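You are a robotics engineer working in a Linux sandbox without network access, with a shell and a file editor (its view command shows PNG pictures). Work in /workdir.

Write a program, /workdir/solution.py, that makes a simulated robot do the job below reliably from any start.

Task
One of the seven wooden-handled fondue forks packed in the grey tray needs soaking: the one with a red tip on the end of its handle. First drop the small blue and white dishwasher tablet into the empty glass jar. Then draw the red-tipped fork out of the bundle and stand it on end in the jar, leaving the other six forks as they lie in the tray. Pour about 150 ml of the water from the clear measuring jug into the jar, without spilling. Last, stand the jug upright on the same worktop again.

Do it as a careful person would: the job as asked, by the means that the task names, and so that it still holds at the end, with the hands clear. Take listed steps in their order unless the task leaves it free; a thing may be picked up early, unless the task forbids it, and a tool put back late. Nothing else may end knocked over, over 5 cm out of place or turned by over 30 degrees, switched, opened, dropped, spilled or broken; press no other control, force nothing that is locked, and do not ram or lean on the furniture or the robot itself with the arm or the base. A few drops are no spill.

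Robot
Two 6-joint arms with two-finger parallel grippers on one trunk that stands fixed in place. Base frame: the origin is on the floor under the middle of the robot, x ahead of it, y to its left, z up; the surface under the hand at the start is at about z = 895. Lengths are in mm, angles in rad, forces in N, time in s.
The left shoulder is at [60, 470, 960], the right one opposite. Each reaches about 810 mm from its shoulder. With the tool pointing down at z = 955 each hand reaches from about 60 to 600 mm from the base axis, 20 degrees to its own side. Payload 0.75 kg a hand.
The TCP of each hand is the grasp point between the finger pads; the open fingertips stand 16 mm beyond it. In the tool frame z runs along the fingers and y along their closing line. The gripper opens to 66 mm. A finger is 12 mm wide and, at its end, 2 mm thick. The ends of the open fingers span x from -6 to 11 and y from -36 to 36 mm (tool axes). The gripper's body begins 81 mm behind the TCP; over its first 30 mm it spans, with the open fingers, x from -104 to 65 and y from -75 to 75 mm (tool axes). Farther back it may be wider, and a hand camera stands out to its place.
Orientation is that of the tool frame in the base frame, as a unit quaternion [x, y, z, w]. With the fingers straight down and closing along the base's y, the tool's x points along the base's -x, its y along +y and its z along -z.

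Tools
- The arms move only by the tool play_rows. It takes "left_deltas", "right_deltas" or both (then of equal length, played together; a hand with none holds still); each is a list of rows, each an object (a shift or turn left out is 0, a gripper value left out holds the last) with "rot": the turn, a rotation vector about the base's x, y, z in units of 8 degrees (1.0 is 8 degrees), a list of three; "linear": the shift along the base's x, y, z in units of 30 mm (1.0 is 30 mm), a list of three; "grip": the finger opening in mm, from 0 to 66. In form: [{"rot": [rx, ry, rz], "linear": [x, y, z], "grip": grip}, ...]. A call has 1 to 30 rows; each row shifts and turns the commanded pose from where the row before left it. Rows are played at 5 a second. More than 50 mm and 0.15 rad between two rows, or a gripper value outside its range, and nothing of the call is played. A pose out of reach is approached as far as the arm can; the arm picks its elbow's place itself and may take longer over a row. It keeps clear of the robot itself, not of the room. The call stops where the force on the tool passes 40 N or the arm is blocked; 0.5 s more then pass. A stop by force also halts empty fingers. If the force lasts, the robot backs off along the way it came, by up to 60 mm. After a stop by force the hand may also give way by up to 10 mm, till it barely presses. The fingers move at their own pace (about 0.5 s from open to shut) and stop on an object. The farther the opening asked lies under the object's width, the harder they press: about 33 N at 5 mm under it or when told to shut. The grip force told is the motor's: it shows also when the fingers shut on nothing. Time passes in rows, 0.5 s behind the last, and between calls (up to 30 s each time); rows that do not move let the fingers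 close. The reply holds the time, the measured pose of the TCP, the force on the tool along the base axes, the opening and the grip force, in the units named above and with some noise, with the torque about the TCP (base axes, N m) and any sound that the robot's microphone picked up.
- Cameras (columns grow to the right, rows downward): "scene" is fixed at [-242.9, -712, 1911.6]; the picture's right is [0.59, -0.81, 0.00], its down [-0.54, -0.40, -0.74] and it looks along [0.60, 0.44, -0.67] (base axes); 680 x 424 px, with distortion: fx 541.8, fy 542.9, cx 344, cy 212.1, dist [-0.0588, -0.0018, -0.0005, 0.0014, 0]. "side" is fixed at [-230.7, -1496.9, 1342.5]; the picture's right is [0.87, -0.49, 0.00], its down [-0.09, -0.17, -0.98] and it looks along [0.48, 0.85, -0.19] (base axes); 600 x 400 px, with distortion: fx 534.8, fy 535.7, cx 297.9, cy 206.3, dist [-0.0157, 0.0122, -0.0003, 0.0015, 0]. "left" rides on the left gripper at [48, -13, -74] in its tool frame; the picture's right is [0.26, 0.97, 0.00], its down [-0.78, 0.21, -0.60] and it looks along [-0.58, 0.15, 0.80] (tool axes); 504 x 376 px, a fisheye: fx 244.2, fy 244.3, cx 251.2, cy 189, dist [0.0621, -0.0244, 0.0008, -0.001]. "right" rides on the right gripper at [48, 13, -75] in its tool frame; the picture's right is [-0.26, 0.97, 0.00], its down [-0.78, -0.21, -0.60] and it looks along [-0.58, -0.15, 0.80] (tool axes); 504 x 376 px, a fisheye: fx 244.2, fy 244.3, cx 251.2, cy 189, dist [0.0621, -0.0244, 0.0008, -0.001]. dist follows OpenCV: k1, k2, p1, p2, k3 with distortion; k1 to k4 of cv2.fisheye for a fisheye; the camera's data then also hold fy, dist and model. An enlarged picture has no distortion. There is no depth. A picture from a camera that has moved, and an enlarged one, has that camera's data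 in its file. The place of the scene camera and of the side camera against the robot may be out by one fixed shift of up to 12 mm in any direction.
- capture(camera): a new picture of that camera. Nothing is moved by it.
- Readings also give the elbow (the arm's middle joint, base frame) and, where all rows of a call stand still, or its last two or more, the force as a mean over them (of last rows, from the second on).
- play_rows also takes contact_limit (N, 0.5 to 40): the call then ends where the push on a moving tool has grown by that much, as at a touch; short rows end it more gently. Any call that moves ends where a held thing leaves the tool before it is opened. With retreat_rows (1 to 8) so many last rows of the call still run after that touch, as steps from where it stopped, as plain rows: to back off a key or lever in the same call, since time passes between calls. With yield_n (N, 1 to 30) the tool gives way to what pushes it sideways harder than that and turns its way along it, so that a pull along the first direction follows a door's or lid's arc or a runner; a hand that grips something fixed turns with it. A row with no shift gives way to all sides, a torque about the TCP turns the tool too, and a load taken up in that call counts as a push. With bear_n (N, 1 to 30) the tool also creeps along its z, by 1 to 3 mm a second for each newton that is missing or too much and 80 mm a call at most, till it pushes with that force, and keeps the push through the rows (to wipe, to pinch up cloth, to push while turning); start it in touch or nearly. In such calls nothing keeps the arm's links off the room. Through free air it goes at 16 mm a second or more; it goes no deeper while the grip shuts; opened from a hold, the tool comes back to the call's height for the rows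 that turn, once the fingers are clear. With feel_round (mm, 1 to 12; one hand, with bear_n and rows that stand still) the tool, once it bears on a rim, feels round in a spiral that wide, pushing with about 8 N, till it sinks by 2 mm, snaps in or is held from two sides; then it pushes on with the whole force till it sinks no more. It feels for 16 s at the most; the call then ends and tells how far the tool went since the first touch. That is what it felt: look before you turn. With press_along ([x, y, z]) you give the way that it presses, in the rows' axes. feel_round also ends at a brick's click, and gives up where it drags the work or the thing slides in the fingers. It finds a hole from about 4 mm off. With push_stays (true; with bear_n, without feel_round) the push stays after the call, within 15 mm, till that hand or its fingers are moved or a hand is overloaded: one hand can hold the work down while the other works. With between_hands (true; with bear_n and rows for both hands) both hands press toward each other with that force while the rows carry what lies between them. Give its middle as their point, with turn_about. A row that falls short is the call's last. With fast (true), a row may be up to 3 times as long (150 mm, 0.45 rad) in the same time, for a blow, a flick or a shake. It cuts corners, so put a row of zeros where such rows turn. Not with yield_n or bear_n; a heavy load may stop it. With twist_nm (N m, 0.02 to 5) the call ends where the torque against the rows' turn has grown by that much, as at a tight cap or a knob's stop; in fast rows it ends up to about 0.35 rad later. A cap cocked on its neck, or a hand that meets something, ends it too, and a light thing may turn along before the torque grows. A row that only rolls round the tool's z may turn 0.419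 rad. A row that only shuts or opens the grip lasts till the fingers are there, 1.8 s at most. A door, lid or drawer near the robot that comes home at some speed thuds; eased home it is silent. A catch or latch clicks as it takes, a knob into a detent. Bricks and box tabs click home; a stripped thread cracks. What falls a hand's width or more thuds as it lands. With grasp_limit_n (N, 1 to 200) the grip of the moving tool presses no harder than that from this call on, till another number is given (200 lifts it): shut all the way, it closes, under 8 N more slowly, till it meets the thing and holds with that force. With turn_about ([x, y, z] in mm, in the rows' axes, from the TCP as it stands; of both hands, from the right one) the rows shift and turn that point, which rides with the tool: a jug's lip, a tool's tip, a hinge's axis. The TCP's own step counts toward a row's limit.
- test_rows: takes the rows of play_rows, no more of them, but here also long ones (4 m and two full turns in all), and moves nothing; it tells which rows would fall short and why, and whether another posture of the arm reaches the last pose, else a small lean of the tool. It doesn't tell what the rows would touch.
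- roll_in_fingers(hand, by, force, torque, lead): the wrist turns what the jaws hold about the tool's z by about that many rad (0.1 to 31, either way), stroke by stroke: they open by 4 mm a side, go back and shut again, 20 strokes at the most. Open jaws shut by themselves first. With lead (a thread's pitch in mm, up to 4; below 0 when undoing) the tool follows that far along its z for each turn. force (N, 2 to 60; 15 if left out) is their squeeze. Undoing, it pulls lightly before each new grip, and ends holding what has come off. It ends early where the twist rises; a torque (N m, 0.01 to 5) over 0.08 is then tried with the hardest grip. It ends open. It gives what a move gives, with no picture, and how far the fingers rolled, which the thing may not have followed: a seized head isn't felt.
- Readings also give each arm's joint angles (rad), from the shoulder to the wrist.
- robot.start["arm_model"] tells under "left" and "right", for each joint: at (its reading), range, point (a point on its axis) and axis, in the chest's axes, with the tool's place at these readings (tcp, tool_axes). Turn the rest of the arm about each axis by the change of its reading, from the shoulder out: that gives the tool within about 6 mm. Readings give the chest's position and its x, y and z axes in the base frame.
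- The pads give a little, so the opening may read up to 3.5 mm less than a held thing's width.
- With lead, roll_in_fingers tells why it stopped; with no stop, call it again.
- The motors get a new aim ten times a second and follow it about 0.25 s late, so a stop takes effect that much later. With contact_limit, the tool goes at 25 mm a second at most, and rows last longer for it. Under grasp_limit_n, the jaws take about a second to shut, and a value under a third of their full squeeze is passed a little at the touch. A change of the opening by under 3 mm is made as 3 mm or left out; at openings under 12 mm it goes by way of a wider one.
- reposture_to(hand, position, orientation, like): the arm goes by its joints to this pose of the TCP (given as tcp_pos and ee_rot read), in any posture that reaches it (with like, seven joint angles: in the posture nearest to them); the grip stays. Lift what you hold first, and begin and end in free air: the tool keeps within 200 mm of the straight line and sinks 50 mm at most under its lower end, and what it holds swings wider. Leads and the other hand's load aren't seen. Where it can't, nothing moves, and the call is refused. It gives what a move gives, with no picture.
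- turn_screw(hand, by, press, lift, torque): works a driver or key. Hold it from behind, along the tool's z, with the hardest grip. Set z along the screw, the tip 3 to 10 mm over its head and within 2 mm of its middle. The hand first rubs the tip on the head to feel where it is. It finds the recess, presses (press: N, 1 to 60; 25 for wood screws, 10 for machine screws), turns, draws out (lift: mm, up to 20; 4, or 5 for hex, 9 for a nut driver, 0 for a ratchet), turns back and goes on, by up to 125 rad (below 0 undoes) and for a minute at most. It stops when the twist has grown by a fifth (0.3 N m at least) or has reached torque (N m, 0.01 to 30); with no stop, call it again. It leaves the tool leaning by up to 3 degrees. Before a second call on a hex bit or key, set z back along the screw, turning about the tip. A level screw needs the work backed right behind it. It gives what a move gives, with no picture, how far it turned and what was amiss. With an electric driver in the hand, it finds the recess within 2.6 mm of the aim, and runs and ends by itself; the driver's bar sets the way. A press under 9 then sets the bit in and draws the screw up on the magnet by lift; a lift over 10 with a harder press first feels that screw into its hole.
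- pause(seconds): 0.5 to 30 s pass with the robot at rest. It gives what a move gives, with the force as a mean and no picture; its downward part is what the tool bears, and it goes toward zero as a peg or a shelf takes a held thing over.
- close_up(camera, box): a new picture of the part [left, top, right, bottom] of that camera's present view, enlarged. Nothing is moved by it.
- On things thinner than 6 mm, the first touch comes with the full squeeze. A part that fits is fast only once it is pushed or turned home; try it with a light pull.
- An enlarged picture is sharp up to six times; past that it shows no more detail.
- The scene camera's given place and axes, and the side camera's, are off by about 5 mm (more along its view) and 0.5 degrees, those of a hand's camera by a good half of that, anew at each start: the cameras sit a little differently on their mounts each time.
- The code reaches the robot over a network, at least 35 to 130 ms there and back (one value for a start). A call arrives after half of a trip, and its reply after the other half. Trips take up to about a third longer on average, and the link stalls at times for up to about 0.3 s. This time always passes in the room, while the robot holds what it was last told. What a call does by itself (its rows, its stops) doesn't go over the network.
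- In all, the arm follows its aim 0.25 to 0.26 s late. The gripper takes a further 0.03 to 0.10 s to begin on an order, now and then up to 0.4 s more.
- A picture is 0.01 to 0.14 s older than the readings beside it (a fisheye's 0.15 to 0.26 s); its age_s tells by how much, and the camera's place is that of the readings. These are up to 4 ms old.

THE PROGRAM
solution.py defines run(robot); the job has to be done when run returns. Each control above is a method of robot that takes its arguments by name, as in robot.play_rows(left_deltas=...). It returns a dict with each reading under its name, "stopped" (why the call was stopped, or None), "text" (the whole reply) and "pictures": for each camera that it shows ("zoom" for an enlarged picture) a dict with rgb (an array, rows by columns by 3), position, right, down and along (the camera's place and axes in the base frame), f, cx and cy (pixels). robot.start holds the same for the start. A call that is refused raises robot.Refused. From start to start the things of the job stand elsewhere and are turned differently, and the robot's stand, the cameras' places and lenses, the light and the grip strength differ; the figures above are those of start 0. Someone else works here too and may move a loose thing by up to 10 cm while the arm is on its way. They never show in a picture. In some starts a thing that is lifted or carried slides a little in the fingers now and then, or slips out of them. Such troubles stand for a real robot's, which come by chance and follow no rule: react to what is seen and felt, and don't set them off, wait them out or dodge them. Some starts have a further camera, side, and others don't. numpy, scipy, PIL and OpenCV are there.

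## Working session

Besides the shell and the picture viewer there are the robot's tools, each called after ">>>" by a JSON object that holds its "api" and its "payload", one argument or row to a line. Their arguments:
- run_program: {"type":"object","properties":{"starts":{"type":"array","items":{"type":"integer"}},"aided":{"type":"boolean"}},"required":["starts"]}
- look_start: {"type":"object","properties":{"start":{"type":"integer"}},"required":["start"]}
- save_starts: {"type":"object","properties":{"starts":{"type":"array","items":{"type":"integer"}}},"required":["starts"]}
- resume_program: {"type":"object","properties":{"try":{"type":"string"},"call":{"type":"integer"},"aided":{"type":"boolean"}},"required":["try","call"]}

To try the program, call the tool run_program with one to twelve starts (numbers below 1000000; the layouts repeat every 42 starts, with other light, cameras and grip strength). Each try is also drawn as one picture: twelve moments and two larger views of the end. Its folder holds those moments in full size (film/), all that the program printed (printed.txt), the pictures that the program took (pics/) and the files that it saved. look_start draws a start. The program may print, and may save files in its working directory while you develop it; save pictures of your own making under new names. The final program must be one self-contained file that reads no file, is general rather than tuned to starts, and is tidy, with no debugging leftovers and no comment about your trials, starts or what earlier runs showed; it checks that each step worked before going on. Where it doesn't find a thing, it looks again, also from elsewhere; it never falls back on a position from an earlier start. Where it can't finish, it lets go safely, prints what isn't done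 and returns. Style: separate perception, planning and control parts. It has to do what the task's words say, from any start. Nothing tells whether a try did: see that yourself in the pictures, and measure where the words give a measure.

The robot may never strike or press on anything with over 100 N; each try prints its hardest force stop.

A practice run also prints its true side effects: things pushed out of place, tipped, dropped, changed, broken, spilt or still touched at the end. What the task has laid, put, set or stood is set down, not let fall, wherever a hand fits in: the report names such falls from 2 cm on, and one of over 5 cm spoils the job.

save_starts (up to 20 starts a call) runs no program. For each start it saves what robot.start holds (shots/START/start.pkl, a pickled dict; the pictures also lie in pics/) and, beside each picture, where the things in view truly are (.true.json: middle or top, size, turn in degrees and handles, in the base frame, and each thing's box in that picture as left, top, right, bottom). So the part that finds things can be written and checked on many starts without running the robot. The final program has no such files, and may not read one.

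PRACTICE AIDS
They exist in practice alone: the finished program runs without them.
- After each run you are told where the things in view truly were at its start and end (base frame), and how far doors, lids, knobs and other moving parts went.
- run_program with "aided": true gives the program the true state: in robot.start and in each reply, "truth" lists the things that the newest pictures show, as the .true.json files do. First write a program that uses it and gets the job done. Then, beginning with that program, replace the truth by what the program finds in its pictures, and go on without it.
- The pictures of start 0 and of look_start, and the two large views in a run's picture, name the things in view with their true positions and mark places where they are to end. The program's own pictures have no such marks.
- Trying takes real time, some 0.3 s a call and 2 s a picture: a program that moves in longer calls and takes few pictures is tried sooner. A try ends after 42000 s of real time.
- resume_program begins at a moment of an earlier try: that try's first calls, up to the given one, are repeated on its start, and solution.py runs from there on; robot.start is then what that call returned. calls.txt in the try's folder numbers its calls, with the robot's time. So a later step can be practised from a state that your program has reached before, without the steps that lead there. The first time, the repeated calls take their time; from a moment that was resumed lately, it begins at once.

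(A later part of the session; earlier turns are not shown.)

View /workdir/out/m.png

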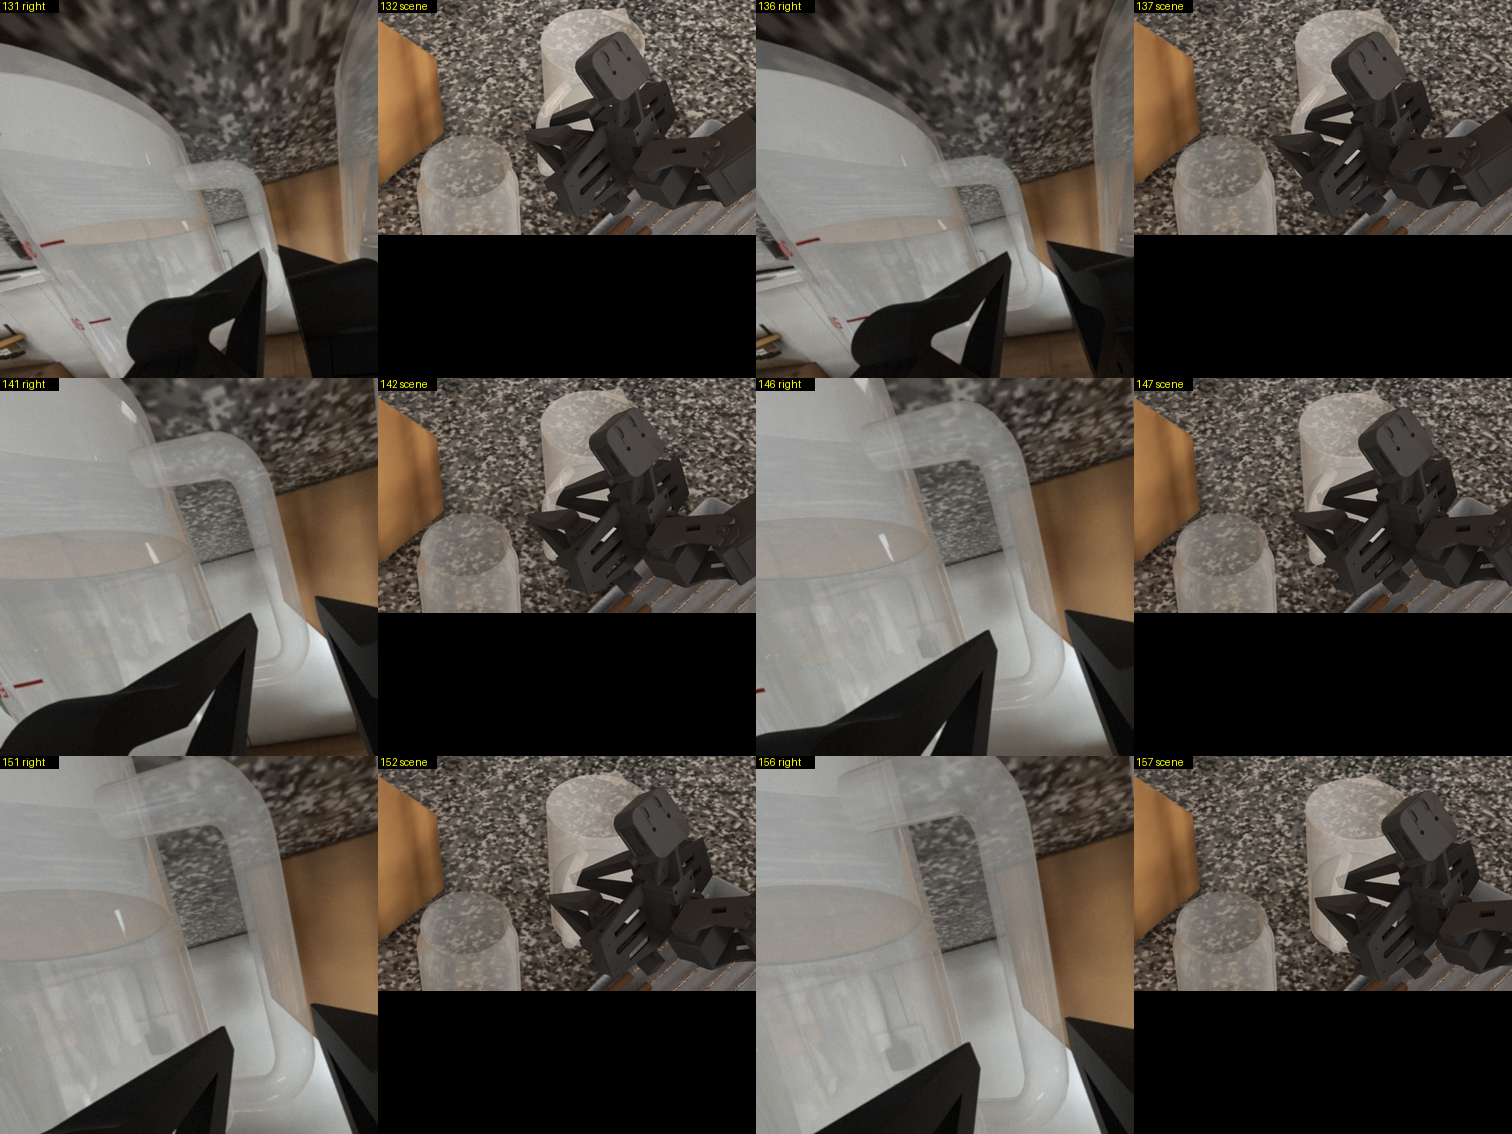

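```bash
cd /workdir && cat > exp/e12.py <<'E'
import pickle, numpy as np
BACK=0
def run(robot):
    log=pickle.load(open('/workdir/runs/023_start1009/rec.pkl','rb'))
    def shot():
        robot.close_up(camera='right',box=[130,120,370,360])
    shot()
    if BACK: robot.play_rows(right_deltas=[{'linear':[-0.3,-0.1,0.1]},{},{}]); shot()
    for i in (269,270,271):
        r=robot.play_rows(**log[i][1]); print(i,r['right_tcp_pos'],r['right_grip_width'],r['right_grip_force'],[l for l in r['text'].split('\n') if 'sound' in l]); shot()
E
cp exp/e12.py solution.py
```

```text
(no output)
```

>>> {"api": "resume_program", "payload": {
  "try": "023_start1009",
  "call": 268
}}

```text
start 1009: the program ran to its end; ended at 552 s after 7 calls; force stops 0; side effects: measuring jug tipped; measuring jug is still touched; picture: runs/026_start1009/film.png
truly, at the start (base frame, mm): dishwasher tablet middle [395.0, 9.0, 902.0], turned -46.0 degrees; empty jar middle [499.0, 21.0, 957.0], turned 119.0 degrees; fondue fork middle [370.0, -240.0, 916.0], turned -90.0 degrees; empty jar top [499.0, 21.0, 901.0], turned 119.0 degrees; measuring jug middle [636.0, -216.0, 965.0], turned -118.0 degrees; fondue fork middle [349.0, -240.0, 916.0], turned -90.0 degrees; fondue fork middle [391.0, -240.0, 916.0], turned -90.0 degrees; thermometer button middle [366.0, -682.0, 917.0], slid to -0.0 (shut 0.0, open 5.0); fork tray middle [370.0, -243.0, 910.0], turned 0.0 degrees; probe thermometer middle [402.0, -781.0, 904.0], turned -160.0 degrees; fondue fork middle [307.0, -240.0, 916.0], turned -90.0 degrees; fondue fork middle [328.0, -240.0, 916.0], turned -90.0 degrees; fondue fork middle [412.0, -240.0, 916.0], turned -90.0 degrees; kettle switch middle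 [603.0, -538.0, 933.0], turned to 0.0 degrees (shut 0.0, open 14.0); fondue fork middle [433.0, -240.0, 916.0], turned -90.0 degrees; tap spout middle [655.0, 590.0, 1033.0], turned to 0.0 degrees (shut -25.0, open 55.0)
truly, at the end (base frame, mm): dishwasher tablet middle [494.0, 6.0, 914.0], turned 117.0 degrees; empty jar middle [499.0, 21.0, 957.0], turned 119.0 degrees; fondue fork middle [510.0, -1.0, 1008.0], turned 117.0 degrees; empty jar top [499.0, 21.0, 901.0], turned 119.0 degrees; measuring jug middle [580.0, -165.0, 1025.0], turned -22.0 degrees; right worktop top [480.0, -350.0, 895.0], turned -90.0 degrees; fondue fork middle [349.0, -240.0, 916.0], turned -90.0 degrees; fondue fork middle [391.0, -240.0, 916.0], turned -90.0 degrees; wooden block middle [710.0, -35.0, 1005.0], turned -90.0 degrees; fondue fork middle [433.0, -240.0, 916.0], turned -90.0 degrees; fondue fork middle [412.0, -240.0, 916.0], turned -90.0 degrees; fork tray middle [370.0, -243.0, 910.0], turned 0.0 degrees; fondue fork middle [328.0, -240.0, 916.0], turned -90.0 degrees; top cutlery drawer middle [495.0, -25.0, 796.0], slid to 0.0 (shut 0.0, open 410.0); fondue fork middle [307.0, -240.0, 916.0], turned -90.0 degrees; compost bucket middle [705.0, 165.0, 963.0], turned -90.0 degrees
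truly, parts that move: thermometer button slides from 0 (shut) to 5 (open) mm: -0 at the start, -0 to -0 on the way, -0 at the end; kettle switch turns from 0 (shut) to 14 (open) degrees: 0 at the start, 0 to 0 on the way, 0 at the end; tap spout turns from -25 (shut) to 55 (open) degrees: 0 at the start, 0 to 0 on the way, 0 at the end; cooker front left knob turns from 180 (shut) to 0 (open) degrees: 180 at the start, 180 to 180 on the way, 180 at the end; kettle lid turns from 0 (shut) to 82 (open) degrees: -0 at the start, -0 to -0 on the way, -0 at the end; top cutlery drawer slides from 0 (shut) to 410 (open) mm: 0 at the start, 0 to 0 on the way, 0 at the end; kitchen tap lever turns from 0 (shut) to 32 (open) degrees: -0 at the start, -0 to -0 on the way, -0 at the end; compost bucket handle turns from 0 (shut) to 170 (open) degrees: -0 at the start, -0 to -0 on the way, -0 at the end
269 [578.0, -152.0, 980.8] 7.5 33.2 []
270 [578.1, -151.0, 998.6] 6.7 33.7 []
271 [575.5, -148.9, 1066.9] 4.5 33.5 []
```

```bash
cd /workdir && sed -i 's/^BACK=0/BACK=1/' solution.py
```

```text
(no output)
```

>>> {"api": "resume_program", "payload": {
  "try": "023_start1009",
  "call": 268
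}}

```text
start 1009: the program ran to its end; ended at 554 s after 9 calls; force stops 0; side effects: measuring jug is still touched; picture: runs/027_start1009/film.png
truly, at the start (base frame, mm): dishwasher tablet middle [395.0, 9.0, 902.0], turned -46.0 degrees; empty jar middle [499.0, 21.0, 957.0], turned 119.0 degrees; fondue fork middle [370.0, -240.0, 916.0], turned -90.0 degrees; empty jar top [499.0, 21.0, 901.0], turned 119.0 degrees; measuring jug middle [636.0, -216.0, 965.0], turned -118.0 degrees; fondue fork middle [349.0, -240.0, 916.0], turned -90.0 degrees; fondue fork middle [391.0, -240.0, 916.0], turned -90.0 degrees; thermometer button middle [366.0, -682.0, 917.0], slid to -0.0 (shut 0.0, open 5.0); fork tray middle [370.0, -243.0, 910.0], turned 0.0 degrees; probe thermometer middle [402.0, -781.0, 904.0], turned -160.0 degrees; fondue fork middle [307.0, -240.0, 916.0], turned -90.0 degrees; fondue fork middle [328.0, -240.0, 916.0], turned -90.0 degrees; fondue fork middle [412.0, -240.0, 916.0], turned -90.0 degrees; kettle switch middle [603.0, -538.0, 933.0], turned to 0.0 degrees (shut 0.0, open 14.0); fondue fork middle [433.0, -240.0, 916.0], turned -90.0 degrees; tap spout middle [655.0, 590.0, 1033.0], turned to 0.0 degrees (shut -25.0, open 55.0)
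truly, at the end (base frame, mm): dishwasher tablet middle [494.0, 6.0, 914.0], turned 117.0 degrees; empty jar middle [499.0, 21.0, 957.0], turned 119.0 degrees; fondue fork middle [510.0, -1.0, 1008.0], turned 117.0 degrees; empty jar top [499.0, 21.0, 901.0], turned 119.0 degrees; measuring jug middle [587.0, -198.0, 1058.0], turned -58.0 degrees; right worktop top [480.0, -350.0, 895.0], turned -90.0 degrees; fondue fork middle [349.0, -240.0, 916.0], turned -90.0 degrees; fondue fork middle [391.0, -240.0, 916.0], turned -90.0 degrees; wooden block middle [710.0, -35.0, 1005.0], turned -90.0 degrees; fondue fork middle [433.0, -240.0, 916.0], turned -90.0 degrees; fondue fork middle [412.0, -240.0, 916.0], turned -90.0 degrees; fork tray middle [370.0, -243.0, 910.0], turned 0.0 degrees; fondue fork middle [328.0, -240.0, 916.0], turned -90.0 degrees; fondue fork middle [307.0, -240.0, 916.0], turned -90.0 degrees; top cutlery drawer middle [495.0, -25.0, 796.0], slid to 0.0 (shut 0.0, open 410.0); compost bucket middle [705.0, 165.0, 963.0], turned -90.0 degrees
truly, parts that move: thermometer button slides from 0 (shut) to 5 (open) mm: -0 at the start, -0 to -0 on the way, -0 at the end; kettle switch turns from 0 (shut) to 14 (open) degrees: 0 at the start, 0 to 0 on the way, 0 at the end; tap spout turns from -25 (shut) to 55 (open) degrees: 0 at the start, 0 to 0 on the way, 0 at the end; top cutlery drawer slides from 0 (shut) to 410 (open) mm: 0 at the start, 0 to 0 on the way, 0 at the end
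269 [571.4, -154.3, 970.7] 7.4 33.3 []
270 [569.1, -154.2, 1001.4] 6.6 33.5 []
271 [566.9, -151.4, 1071.2] 6.6 33.1 []
```

```bash
cd /workdir; ls; wc -l parts/*.py; cat dev/build.sh
```

```text
__pycache__
dev
exp
out
parts
pics
runs
shots
solution.py
start0
   244 parts/a_geometry.py
    83 parts/b_outline.py
   202 parts/c_worktop.py
   313 parts/d_things.py
    52 parts/e_water.py
   169 parts/f_space.py
   312 parts/g_plans.py
    64 parts/h_posts.py
   160 parts/m_arm.py
   118 parts/n_eyes.py
   392 parts/p_job.py
  2109 total
#!/bin/bash
cd /workdir; cat parts/*.py "$@" > solution.py; python3 -m py_compile solution.py && wc -l solution.py
```

```bash
cd /workdir; cat parts/p_job.py
```

```text
# ======================================================================================
# Control: the job, step by step
# ======================================================================================

WANTED, SHORTFALL = 150.0, 22.0  # ml to pour, and by how much less is still about that
ATTEMPTS = 6
MOVED = 12.0  # a thing farther than this from where it was seen has been moved

# What a hand holds: the tool in its frame, the opening that lets it go, where it may be set down, and its shape
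Load = namedtuple("Load", "arm grasp opening place body")


def need(value, trouble):
    if value is None:
        raise Trouble(trouble)
    return value


class Job:
    def __init__(self, robot):
        self.arms = [Arm(robot, side) for side in ("right", "left")]
        self.eyes = Eyes(robot, self.arms)
        self.scene = self.load = None
        self.tablet_dropped = False
        self.home = None  # where the jug stood before it was first lifted
        self.full = self.water = None  # ml in the jug, before any pouring and now
        self.last_looks = []  # pictures of the last step's outcome

    # ---- moving

    def travel(self, arm, goal, opening, held=NO_BALLS, grip=None):
        """Go to joint angles or a pose by a free way."""
        q, space = goal if goal.ndim == 1 else arm.kinematics.solve(goal), self.scene.space(arm, opening, held)
        path = None if np.isnan(q).any() or space.clearance(arm.q[None])[0] < -5 else space.joint_route(arm.q, q)
        arm.follow(need(path, f"the {arm.side} arm finds no free way"), grip=grip)

    def park(self, arm):
        q = Eyes.posture(arm, *Eyes.PARK)
        if np.abs(q - arm.q).max() > 0.1:
            self.travel(arm, q, arm.opening)
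        if arm.opening < 60:
            arm.grip(66)

    def carry_jug(self, arm, grasp, goal):
        path = carrying_route(self.scene, arm, grasp, arm.pose @ inverse(grasp), goal)
        arm.follow(need(path, "the jug finds no free way"), 130, 0.45)

    def pick_up(self, load, least, most, force=200.0):
        """Shut the fingers and lift; the opening has to stay between least and most."""
        arm, start = load.arm, load.arm.pose
        if not least < arm.grip(0, force) < most:
            arm.grip(load.opening)
            raise Trouble("the fingers missed their hold")
        self.load, arm.holding, arm.burdened = load, True, load.body is JUG_BALLS
        for height, speed in ((22, 30), (CARRY_HEIGHT, 60)):
            arm.straight(shifted(start, height * Z), speed)
            print("      opening", arm.opening)  #DBG
            if not least < arm.opening < most:
                self.lower(start)
                raise Trouble("the hold did not bear")

    def let_go(self, opening):
        arm, self.load = self.load.arm, None
        arm.holding = arm.burdened = False
        arm.grip(opening)

    def lower(self, T):
        """Bring the hand down to a pose at which its load stands, let go and back off."""
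        arm = self.load.arm
        short = arm.creep(T, -Z, 7, 8)
        print("   put down", T[:2, 3].round(), round(short, 1))  #DBG
        self.let_go(self.load.opening)
        away = backed(arm.pose, 65)
        arm.straight(backed(arm.pose, 25), speed=40)
        arm.settle(away, 8)

    def put_down(self):
        """Set what is held on its place, or the jug near it, and back off."""
        arm, grasp, opening, place, body = self.load
        self.park(self.scene.other(arm))
        if body is JUG_BALLS:
            place = self.scene.jug = need(plan_setting_down(self.scene, arm, grasp, opening, place), "there is no room for the jug")
            self.carry_jug(arm, grasp, shifted(place, CARRY_HEIGHT * Z))
        else:
            self.travel(arm, shifted(place, CARRY_HEIGHT * Z) @ grasp, arm.opening, placed(inverse(grasp), body))
        arm.straight(shifted(place, 25 * Z) @ grasp)
        arm.settle(shifted(place, 25 * Z) @ grasp, 3, 2)
        self.lower(place @ grasp)

    def recover(self):
        """From wherever a step broke off: get the hands clear, put down what is held, and park."""
        for arm in self.arms:
            arm.holding = False
            arm.wait(0.5)
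            load = self.load if self.load and self.load.arm is arm else None
            if load and arm.opening < arm.EMPTY:
                self.let_go(arm.opening)
                load = None
            held = placed(inverse(load.grasp), load.body) if load else NO_BALLS
            space = self.scene.space(arm, arm.opening, held, without=["other arm"] + ["jug"] * arm.burdened)
            for _ in range(6):
                if space.clearance(arm.q[None])[0] > 8 or ease(arm.kinematics, arm.q) < 0.05:
                    break
                arm.straight(shifted(arm.pose, 30 * Z) if load else backed(arm.pose, 30), speed=40)
        if self.load:
            self.put_down()
        for arm in self.arms:
            self.park(arm)

    # ---- looking

    def take_in(self, cameras):
        """Make the scene anew from pictures of the whole worktop; tells what is not to be seen, if anything."""
        views = [TopView(camera) for camera in cameras]
        jar, jug = find_vessels(cameras, views)
        if jar is None:
            return "the jar or the jug"
        tablet = None if self.tablet_dropped else find_tablet(cameras, beside=jar)
        scene = self.scene = Scene(self.arms, *covered_cells(views, Room.CELL), tablet, find_fork(cameras), jar, jug)
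        scene.tablet_in_jar, scene.fork_in_jar = tablet_in(jar, cameras), standing_fork(jar, cameras)
        self.tablet_dropped = self.tablet_dropped or (tablet is None and scene.tablet_in_jar is not None)
        level = jug_level(jug, cameras)
        self.water = self.water if level is None else jug_volume(level)
        print("   found", [None if T is None else T[:2, 3].round().tolist() for T in (scene.tablet, scene.fork, jar, jug)], round(yaw_of(jug) / DEG), "in jar", scene.tablet_in_jar is not None, scene.fork_in_jar is not None, "water", level and round(self.water))  #DBG
        missing = {"the tablet": tablet is None and not self.tablet_dropped, "the water": self.water is None,
                   "the red-tipped fork": scene.fork is None and scene.fork_in_jar is None}
        return next((name for name, lost in missing.items() if lost), None)

    def tour(self, places):
        """The pictures that both hands take from those of some places that are free."""
        cameras = []
        for arm in self.arms:
            for place in places:
                q = Eyes.posture(arm, *place)
                if self.scene is None:
                    arm.follow([q])
                elif self.scene.space(arm, 66).clearance(q[None])[0] > 25:
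                    self.travel(arm, q, 66)
                cameras += self.eyes.from_hand(arm)
            if self.scene is None:
                arm.follow([Eyes.posture(arm, *place) for place in (Eyes.SURVEY[0], Eyes.PARK)])
            self.park(arm)
        return cameras

    def look_over(self):
        """Find all things, from above and with both hands; where one is missing, from further places too."""
        if self.scene is None:
            cameras = self.eyes.survey()
        else:
            for arm in self.arms:
                self.park(arm)
            cameras = self.eyes.whole_worktop() + self.tour(Eyes.SURVEY)
        cameras, self.last_looks = cameras + self.last_looks, []
        missing = self.take_in(cameras) and self.take_in(cameras + self.tour(Eyes.FURTHER))
        if missing:
            raise Trouble(f"{missing} is nowhere to be seen")

    def post(self, worker, poses, held, sights, across=None):
        """Bring the free hand to where it can watch the worker at the jar; returns its arm."""
        q = need(plan_post(self.scene, worker, poses, held, sights, across), "the jar cannot be watched from anywhere")
        self.travel(self.scene.other(worker), q, 66)
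        return self.scene.other(worker)

    def look_at_jar(self, watcher):
        """Find the jar anew; tells how far it is from where it was thought to be."""
        scene, last = self.scene, self.scene.jar
        centre = apply(last, 65 * Z)
        cameras = self.eyes.from_hand(watcher, centre, 100) + self.eyes.from_above(centre, 190)
        scene.jar = need(refind_vessel(jar_outline, last, scene.jug, cameras), "the jar is not to be seen")
        return apart(scene.jar, last)

    # ---- the tablet

    def take_tablet(self):
        tablet = self.scene.tablet
        arm, grasp, width = need(plan_tablet(self.scene), "the tablet is out of reach")
        self.travel(arm, shifted(tablet @ grasp, 90 * Z), width + 16, grip=width + 16)
        arm.straight(backed(tablet @ grasp, 60))
        for back in (24, 0):
            seen = need(find_tablet(self.eyes.from_hand(arm, tablet[:3, 3], 50), near=tablet), "the tablet has been moved")
            print("   tablet", arm.side, width, (seen - tablet)[:2, 3].round(1))  #DBG
            tablet = standing(*seen[:2, 3], yaw_of(tablet) + wrap(2 * (yaw_of(seen) - yaw_of(tablet))) / 2)
            G = backed(tablet @ grasp, back)
            arm.creep(G, G[:3, 2], 12)
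        self.pick_up(Load(arm, grasp, width + 16, tablet, TABLET_BALLS), width - 5, width + 5, 15)

    def drop_tablet(self):
        self.take_tablet()
        scene, arm, held = self.scene, self.load.arm, balls([PAD], 22)
        for _ in range(ATTEMPTS):
            self.park(scene.other(arm))
            R = need(plan_drop(scene, arm), "the jar is out of reach")
            poses = drop_poses(scene.jar, R)
            self.travel(arm, poses[0], arm.opening, held)
            watcher = self.post(arm, poses, held, poses[:, :3, 3])
            if self.look_at_jar(watcher) > MOVED:
                continue
            over, inside = drop_poses(scene.jar, R)
            arm.creep(inside, -Z, 20, 3)
            if self.look_at_jar(watcher) < 8:
                self.let_go(arm.opening + 9)
                arm.straight(over)
                self.last_looks = self.eyes.from_hand(watcher, apply(scene.jar, 30 * Z), 70)[-1:]
                return
            arm.straight(over)
        raise Trouble("the jar does not stay in its place")

    # ---- the fork

    def take_fork(self, holds):
        fork = self.scene.fork
        arm, grasp = need(plan_fork(self.scene, holds), "the fork is out of reach")
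        view = fork_poses(fork, grasp)[0]
        self.travel(arm, shifted(view, 30 * Z), FORK_OPENING, grip=FORK_OPENING)
        arm.straight(view)
        for stage in ("over", "down", "shut"):
            seen = find_fork(self.eyes.from_hand(arm, apply(fork, 40 * Z), 60))
            if seen is None or apart(seen, fork) > (MOVED if stage == "over" else 5):
                raise Trouble("the fork has been moved")
            print("   fork", stage, arm.side, round(np.arccos(grasp[2, 2]) / DEG), (difference(arm.pose, seen @ grasp)[:3] @ seen[:3, :3]).round(1), round(apart(seen, fork), 1)) if stage == "shut" else None  #DBG
            fork = seen
            _, over, G = fork_poses(fork, grasp)
            if stage == "over":
                arm.straight(shifted(over, 14 * Z), speed=40)
                arm.creep(over, -Z, 7, 1.2)
            elif stage == "down" and arm.creep(G, -Z, 5, 1.5) > 4:
                raise Trouble("the fingers do not get between the forks")
        self.pick_up(Load(arm, grasp, FORK_OPENING, fork, FORK_BALLS), 5, 13)

    def grasp_of_fork(self, arm, grasp, watcher):
        """How the hand holds the fork now."""
        fork = arm.pose @ inverse(grasp)
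        cameras = self.eyes.from_hand(arm, apply(fork, 45 * Z), 60, trim=False)
        cameras += self.eyes.from_hand(watcher, apply(fork, 60 * Z), 80)
        seen = need(held_fork(fork, cameras), "the red tip is not to be seen in the fingers")
        print("   held", (apply(inverse(fork) @ seen, [[0, 0, 0], [0, 0, FORK_LENGTH]]) - [[0, 0, 0], [0, 0, FORK_LENGTH]]).round(1).tolist())  #DBG
        return inverse(seen) @ arm.pose

    def stand_fork(self):
        scene = self.scene
        holds = footholds(foreseen_direction(scene), scene.tablet_in_jar)
        self.take_fork(holds)
        arm, grasp = self.load[:2]
        for _ in range(ATTEMPTS):
            self.park(scene.other(arm))
            score, poses = plan_standing(scene, arm, grasp, holds)
            if not np.isfinite(score):
                raise Trouble("the fork cannot be brought over the jar")
            held, last, forks = placed(inverse(grasp), FORK_BALLS), scene.jar, poses[:4] @ inverse(grasp)
            self.travel(arm, poses[0], 10, held)
            sights = np.concatenate([apply(fork, np.outer([0, 50, 100], Z)) for fork in forks[[0, 3]]])
            watcher = self.post(arm, poses, held, sights)
            grasp = self.grasp_of_fork(arm, grasp, watcher)
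            if self.look_at_jar(watcher) < MOVED:
                break
        else:
            raise Trouble("the jar does not stay in its place")
        entry, mouth, middle, down = [shifted(fork, (scene.jar - last)[:3, 3]) @ grasp for fork in forks]
        arm.settle(entry, 2.5)
        arm.straight(mouth, speed=40)
        arm.straight(middle, speed=40)
        arm.settle(middle, 3, 2)
        arm.straight(shifted(down, 12 * Z), speed=30)
        arm.creep(down, -Z, 6, 2.5)
        print("   down", difference(arm.pose, down)[:3].round(1), "prongs", (apply(arm.pose @ inverse(grasp), FORK_LENGTH * Z) - scene.jar[:3, 3]).round(1))  #DBG
        self.let_go(FORK_OPENING)
        scene.fork_in_jar = inverse(scene.jar) @ down @ inverse(grasp)
        arm.grip(44)
        arm.straight(backed(down, 45), speed=40)
        self.park(arm)
        self.last_looks = self.eyes.from_hand(watcher)

    # ---- the jug

    def take_jug(self, arm, grasp, opening, place):
        scene = self.scene
        self.travel(arm, backed(scene.jug @ grasp, 65), opening, grip=opening)
        for back in (30, 0, None):
            cameras = self.eyes.from_hand(arm, apply(scene.jug, [-30, 0, 70]), 100)
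            seen, evidence = fit_thing(jug_outline, scene.jug, cameras, (4, 4, 0), (0, 0, 0.08), (8, 4, 2))
            print("   jug", arm.side, round(evidence, 2), (difference(seen, scene.jug)[[0, 1, 5]] * [1, 1, 57]).round(1))  #DBG
            if evidence < 0.6 or apart(seen, scene.jug) > MOVED:
                raise Trouble("the jug has been moved")
            scene.jug = seen
            if back is not None:
                G = backed(seen @ grasp, back)
                arm.creep(G, G[:3, 2], 12, 2)
        self.pick_up(Load(arm, grasp, opening, place, JUG_BALLS), *((7.6, 13) if grasp[0, 3] < -60 else (3, 8)))

    def grasp_of_jug(self, arm, grasp, watcher):
        """How the hand holds the jug now."""
        jug = arm.pose @ inverse(grasp)
        cameras = self.eyes.from_hand(watcher, apply(jug, [-20, 0, 70]), 105)
        seen, evidence = fit_thing(jug_outline, jug, cameras, 2.5, 0.08, (10, 5, 2), about=grasp[:3, 3])
        print("   held", round(evidence, 2), (difference(inverse(jug) @ seen, np.eye(4)) * [1, 1, 1, 57, 57, 57]).round(1), "tilt", round(np.arccos(seen[2, 2]) / DEG, 1))  #DBG
        return inverse(seen) @ arm.pose

    def tip(self, arm, grasp, direction, tilt, turn_speed):
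        """Turn the jug about its lip to a tilt."""
        now = np.arccos((arm.pose @ inverse(grasp))[2, 2])
        tilts = np.linspace(now, tilt, int(abs(tilt - now) / 0.05) + 2)[1:]
        arm.follow(arm.joints_along([pouring_pose(self.scene.jar, direction, t) @ grasp for t in tilts]), 150, turn_speed)

    def pour(self, direction):
        """One brisk dip, to the tilt at which the jug keeps just what is to stay in it."""
        scene, arm, grasp = self.scene, self.load.arm, sagged(self.load.grasp)
        self.full = self.full or self.water
        ready, end = brim_tilt(self.water) - 8 * DEG, brim_tilt(self.full - WANTED) + 1.5 * DEG
        self.carry_jug(arm, grasp, pouring_pose(scene.jar, direction, 0))
        jugs = np.array([pouring_pose(scene.jar, direction, tilt * DEG) for tilt in (0, 30, 55, 70, 88)])
        sights = apply(jugs[2], [(48, 0, 140), (-48, 0, 140), (43, 0, 0), (-43, 0, 0), (45, 0, 70), (-45, 0, 70)])
        watcher = self.post(arm, jugs @ grasp, placed(inverse(grasp), JUG_BALLS), sights, direction)
        if self.look_at_jar(watcher) > MOVED:
            raise Trouble("the jar has been moved")
        try:
            for tilt in (30 * DEG, ready - 8 * DEG, ready):
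                self.tip(arm, grasp, direction, tilt, 0.3)
                grasp = self.grasp_of_jug(arm, grasp, watcher)
                arm.settle(pouring_pose(scene.jar, direction, tilt) @ grasp, 2.5)
            if self.look_at_jar(watcher) > 6:
                raise Trouble("the jar has been moved")
            print("   water %.0f ready %.1f end %.1f [%d]" % (self.water, ready / DEG, end / DEG, len(self.eyes.robot.log)))  #DBG
            self.water = self.full - WANTED
            self.tip(arm, grasp, direction, end, 0.3)
            arm.wait(2)
            jug = arm.pose @ inverse(grasp); print("   read tilt %.1f" % (np.arccos(jug[2, 2]) / DEG), "lip", (apply(jug, JUG_LIP) - apply(scene.jar, JAR_HEIGHT * Z)).round(1))  #DBG
            self.grasp_of_jug(arm, grasp, watcher)  #DBG
            self.tip(arm, grasp, direction, ready, 0.5)
        finally:
            self.tip(arm, grasp, direction, 0, 0.4)
        self.eyes.from_hand(watcher, apply(scene.jar, 30 * Z), 65)  #DBG

    def fill_jar(self):
        """Pour, or else first set the jug where its handle can be taken from the side."""
        scene = self.scene
        self.home = scene.jug if self.home is None else self.home
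        pourers = find_pourers(scene)
        plan = plan_pour(scene, pourers, 1.0)
        restaging = None if plan else plan_restaging(scene, pourers)
        if restaging is not None:
            print("   restage", restaging[0].side, restaging[1][:3, 3].round(), restaging[3][:2, 3].round(), round(yaw_of(restaging[3]) / DEG))  #DBG
            self.take_jug(*restaging)
        else:
            arm, grasp, direction = need(plan or plan_pour(scene, pourers, 0.0), "the jug is out of reach")
            print("   pour", arm.side, grasp[:3, 3].round(), round(direction / DEG))  #DBG
            self.take_jug(arm, grasp, HANDLE_OPENING, self.home)
            self.pour(direction)
        self.put_down()

    # ---- the whole

    def still_to_do(self):
        """The steps whose outcome has not been seen, in their order, each with its words."""
        steps = [(self.tablet_dropped, self.drop_tablet, "dropping the tablet into the jar"),
                 (self.scene and self.scene.fork_in_jar is not None, self.stand_fork, "standing the fork in the jar"),
                 (self.full and self.full - self.water > WANTED - SHORTFALL, self.fill_jar, "pouring the water")]
        return [(step, words) for done, step, words in steps if not done]

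    def carry_out(self):
        """After each step, and after each mishap, look at everything and go on from what is seen."""
        tried = Counter()
        self.look_over()
        while self.still_to_do():
            step, words = self.still_to_do()[0]
            tried[words] += 1
            if tried[words] > ATTEMPTS:
                raise Trouble(f"{words} did not succeed")
            print("==", step.__name__, "[%d]" % len(self.eyes.robot.log))  #DBG
            try:
                step()
            except Trouble as mishap:
                print(f"While {words}: {mishap}.")
                print("   at [%d]" % len(self.eyes.robot.log))  #DBG
                self.recover()
            self.look_over()


def run(robot):
    job = Job(robot)
    try:
        job.carry_out()
        print(f"Done: the tablet and the fork are in the jar, with about {job.full - job.water:.0f} ml of water.")
    except (Trouble, robot.Refused) as trouble:
        undone = [words for _, words in job.still_to_do()]
        print(f"Given up: {trouble}. Not done: {'; '.join(undone) or 'the last check'}.")
        try:
            if job.scene:
                job.recover()
        except (Trouble, robot.Refused) as trouble:
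            print(f"The hands could not be cleared either: {trouble}.")
```

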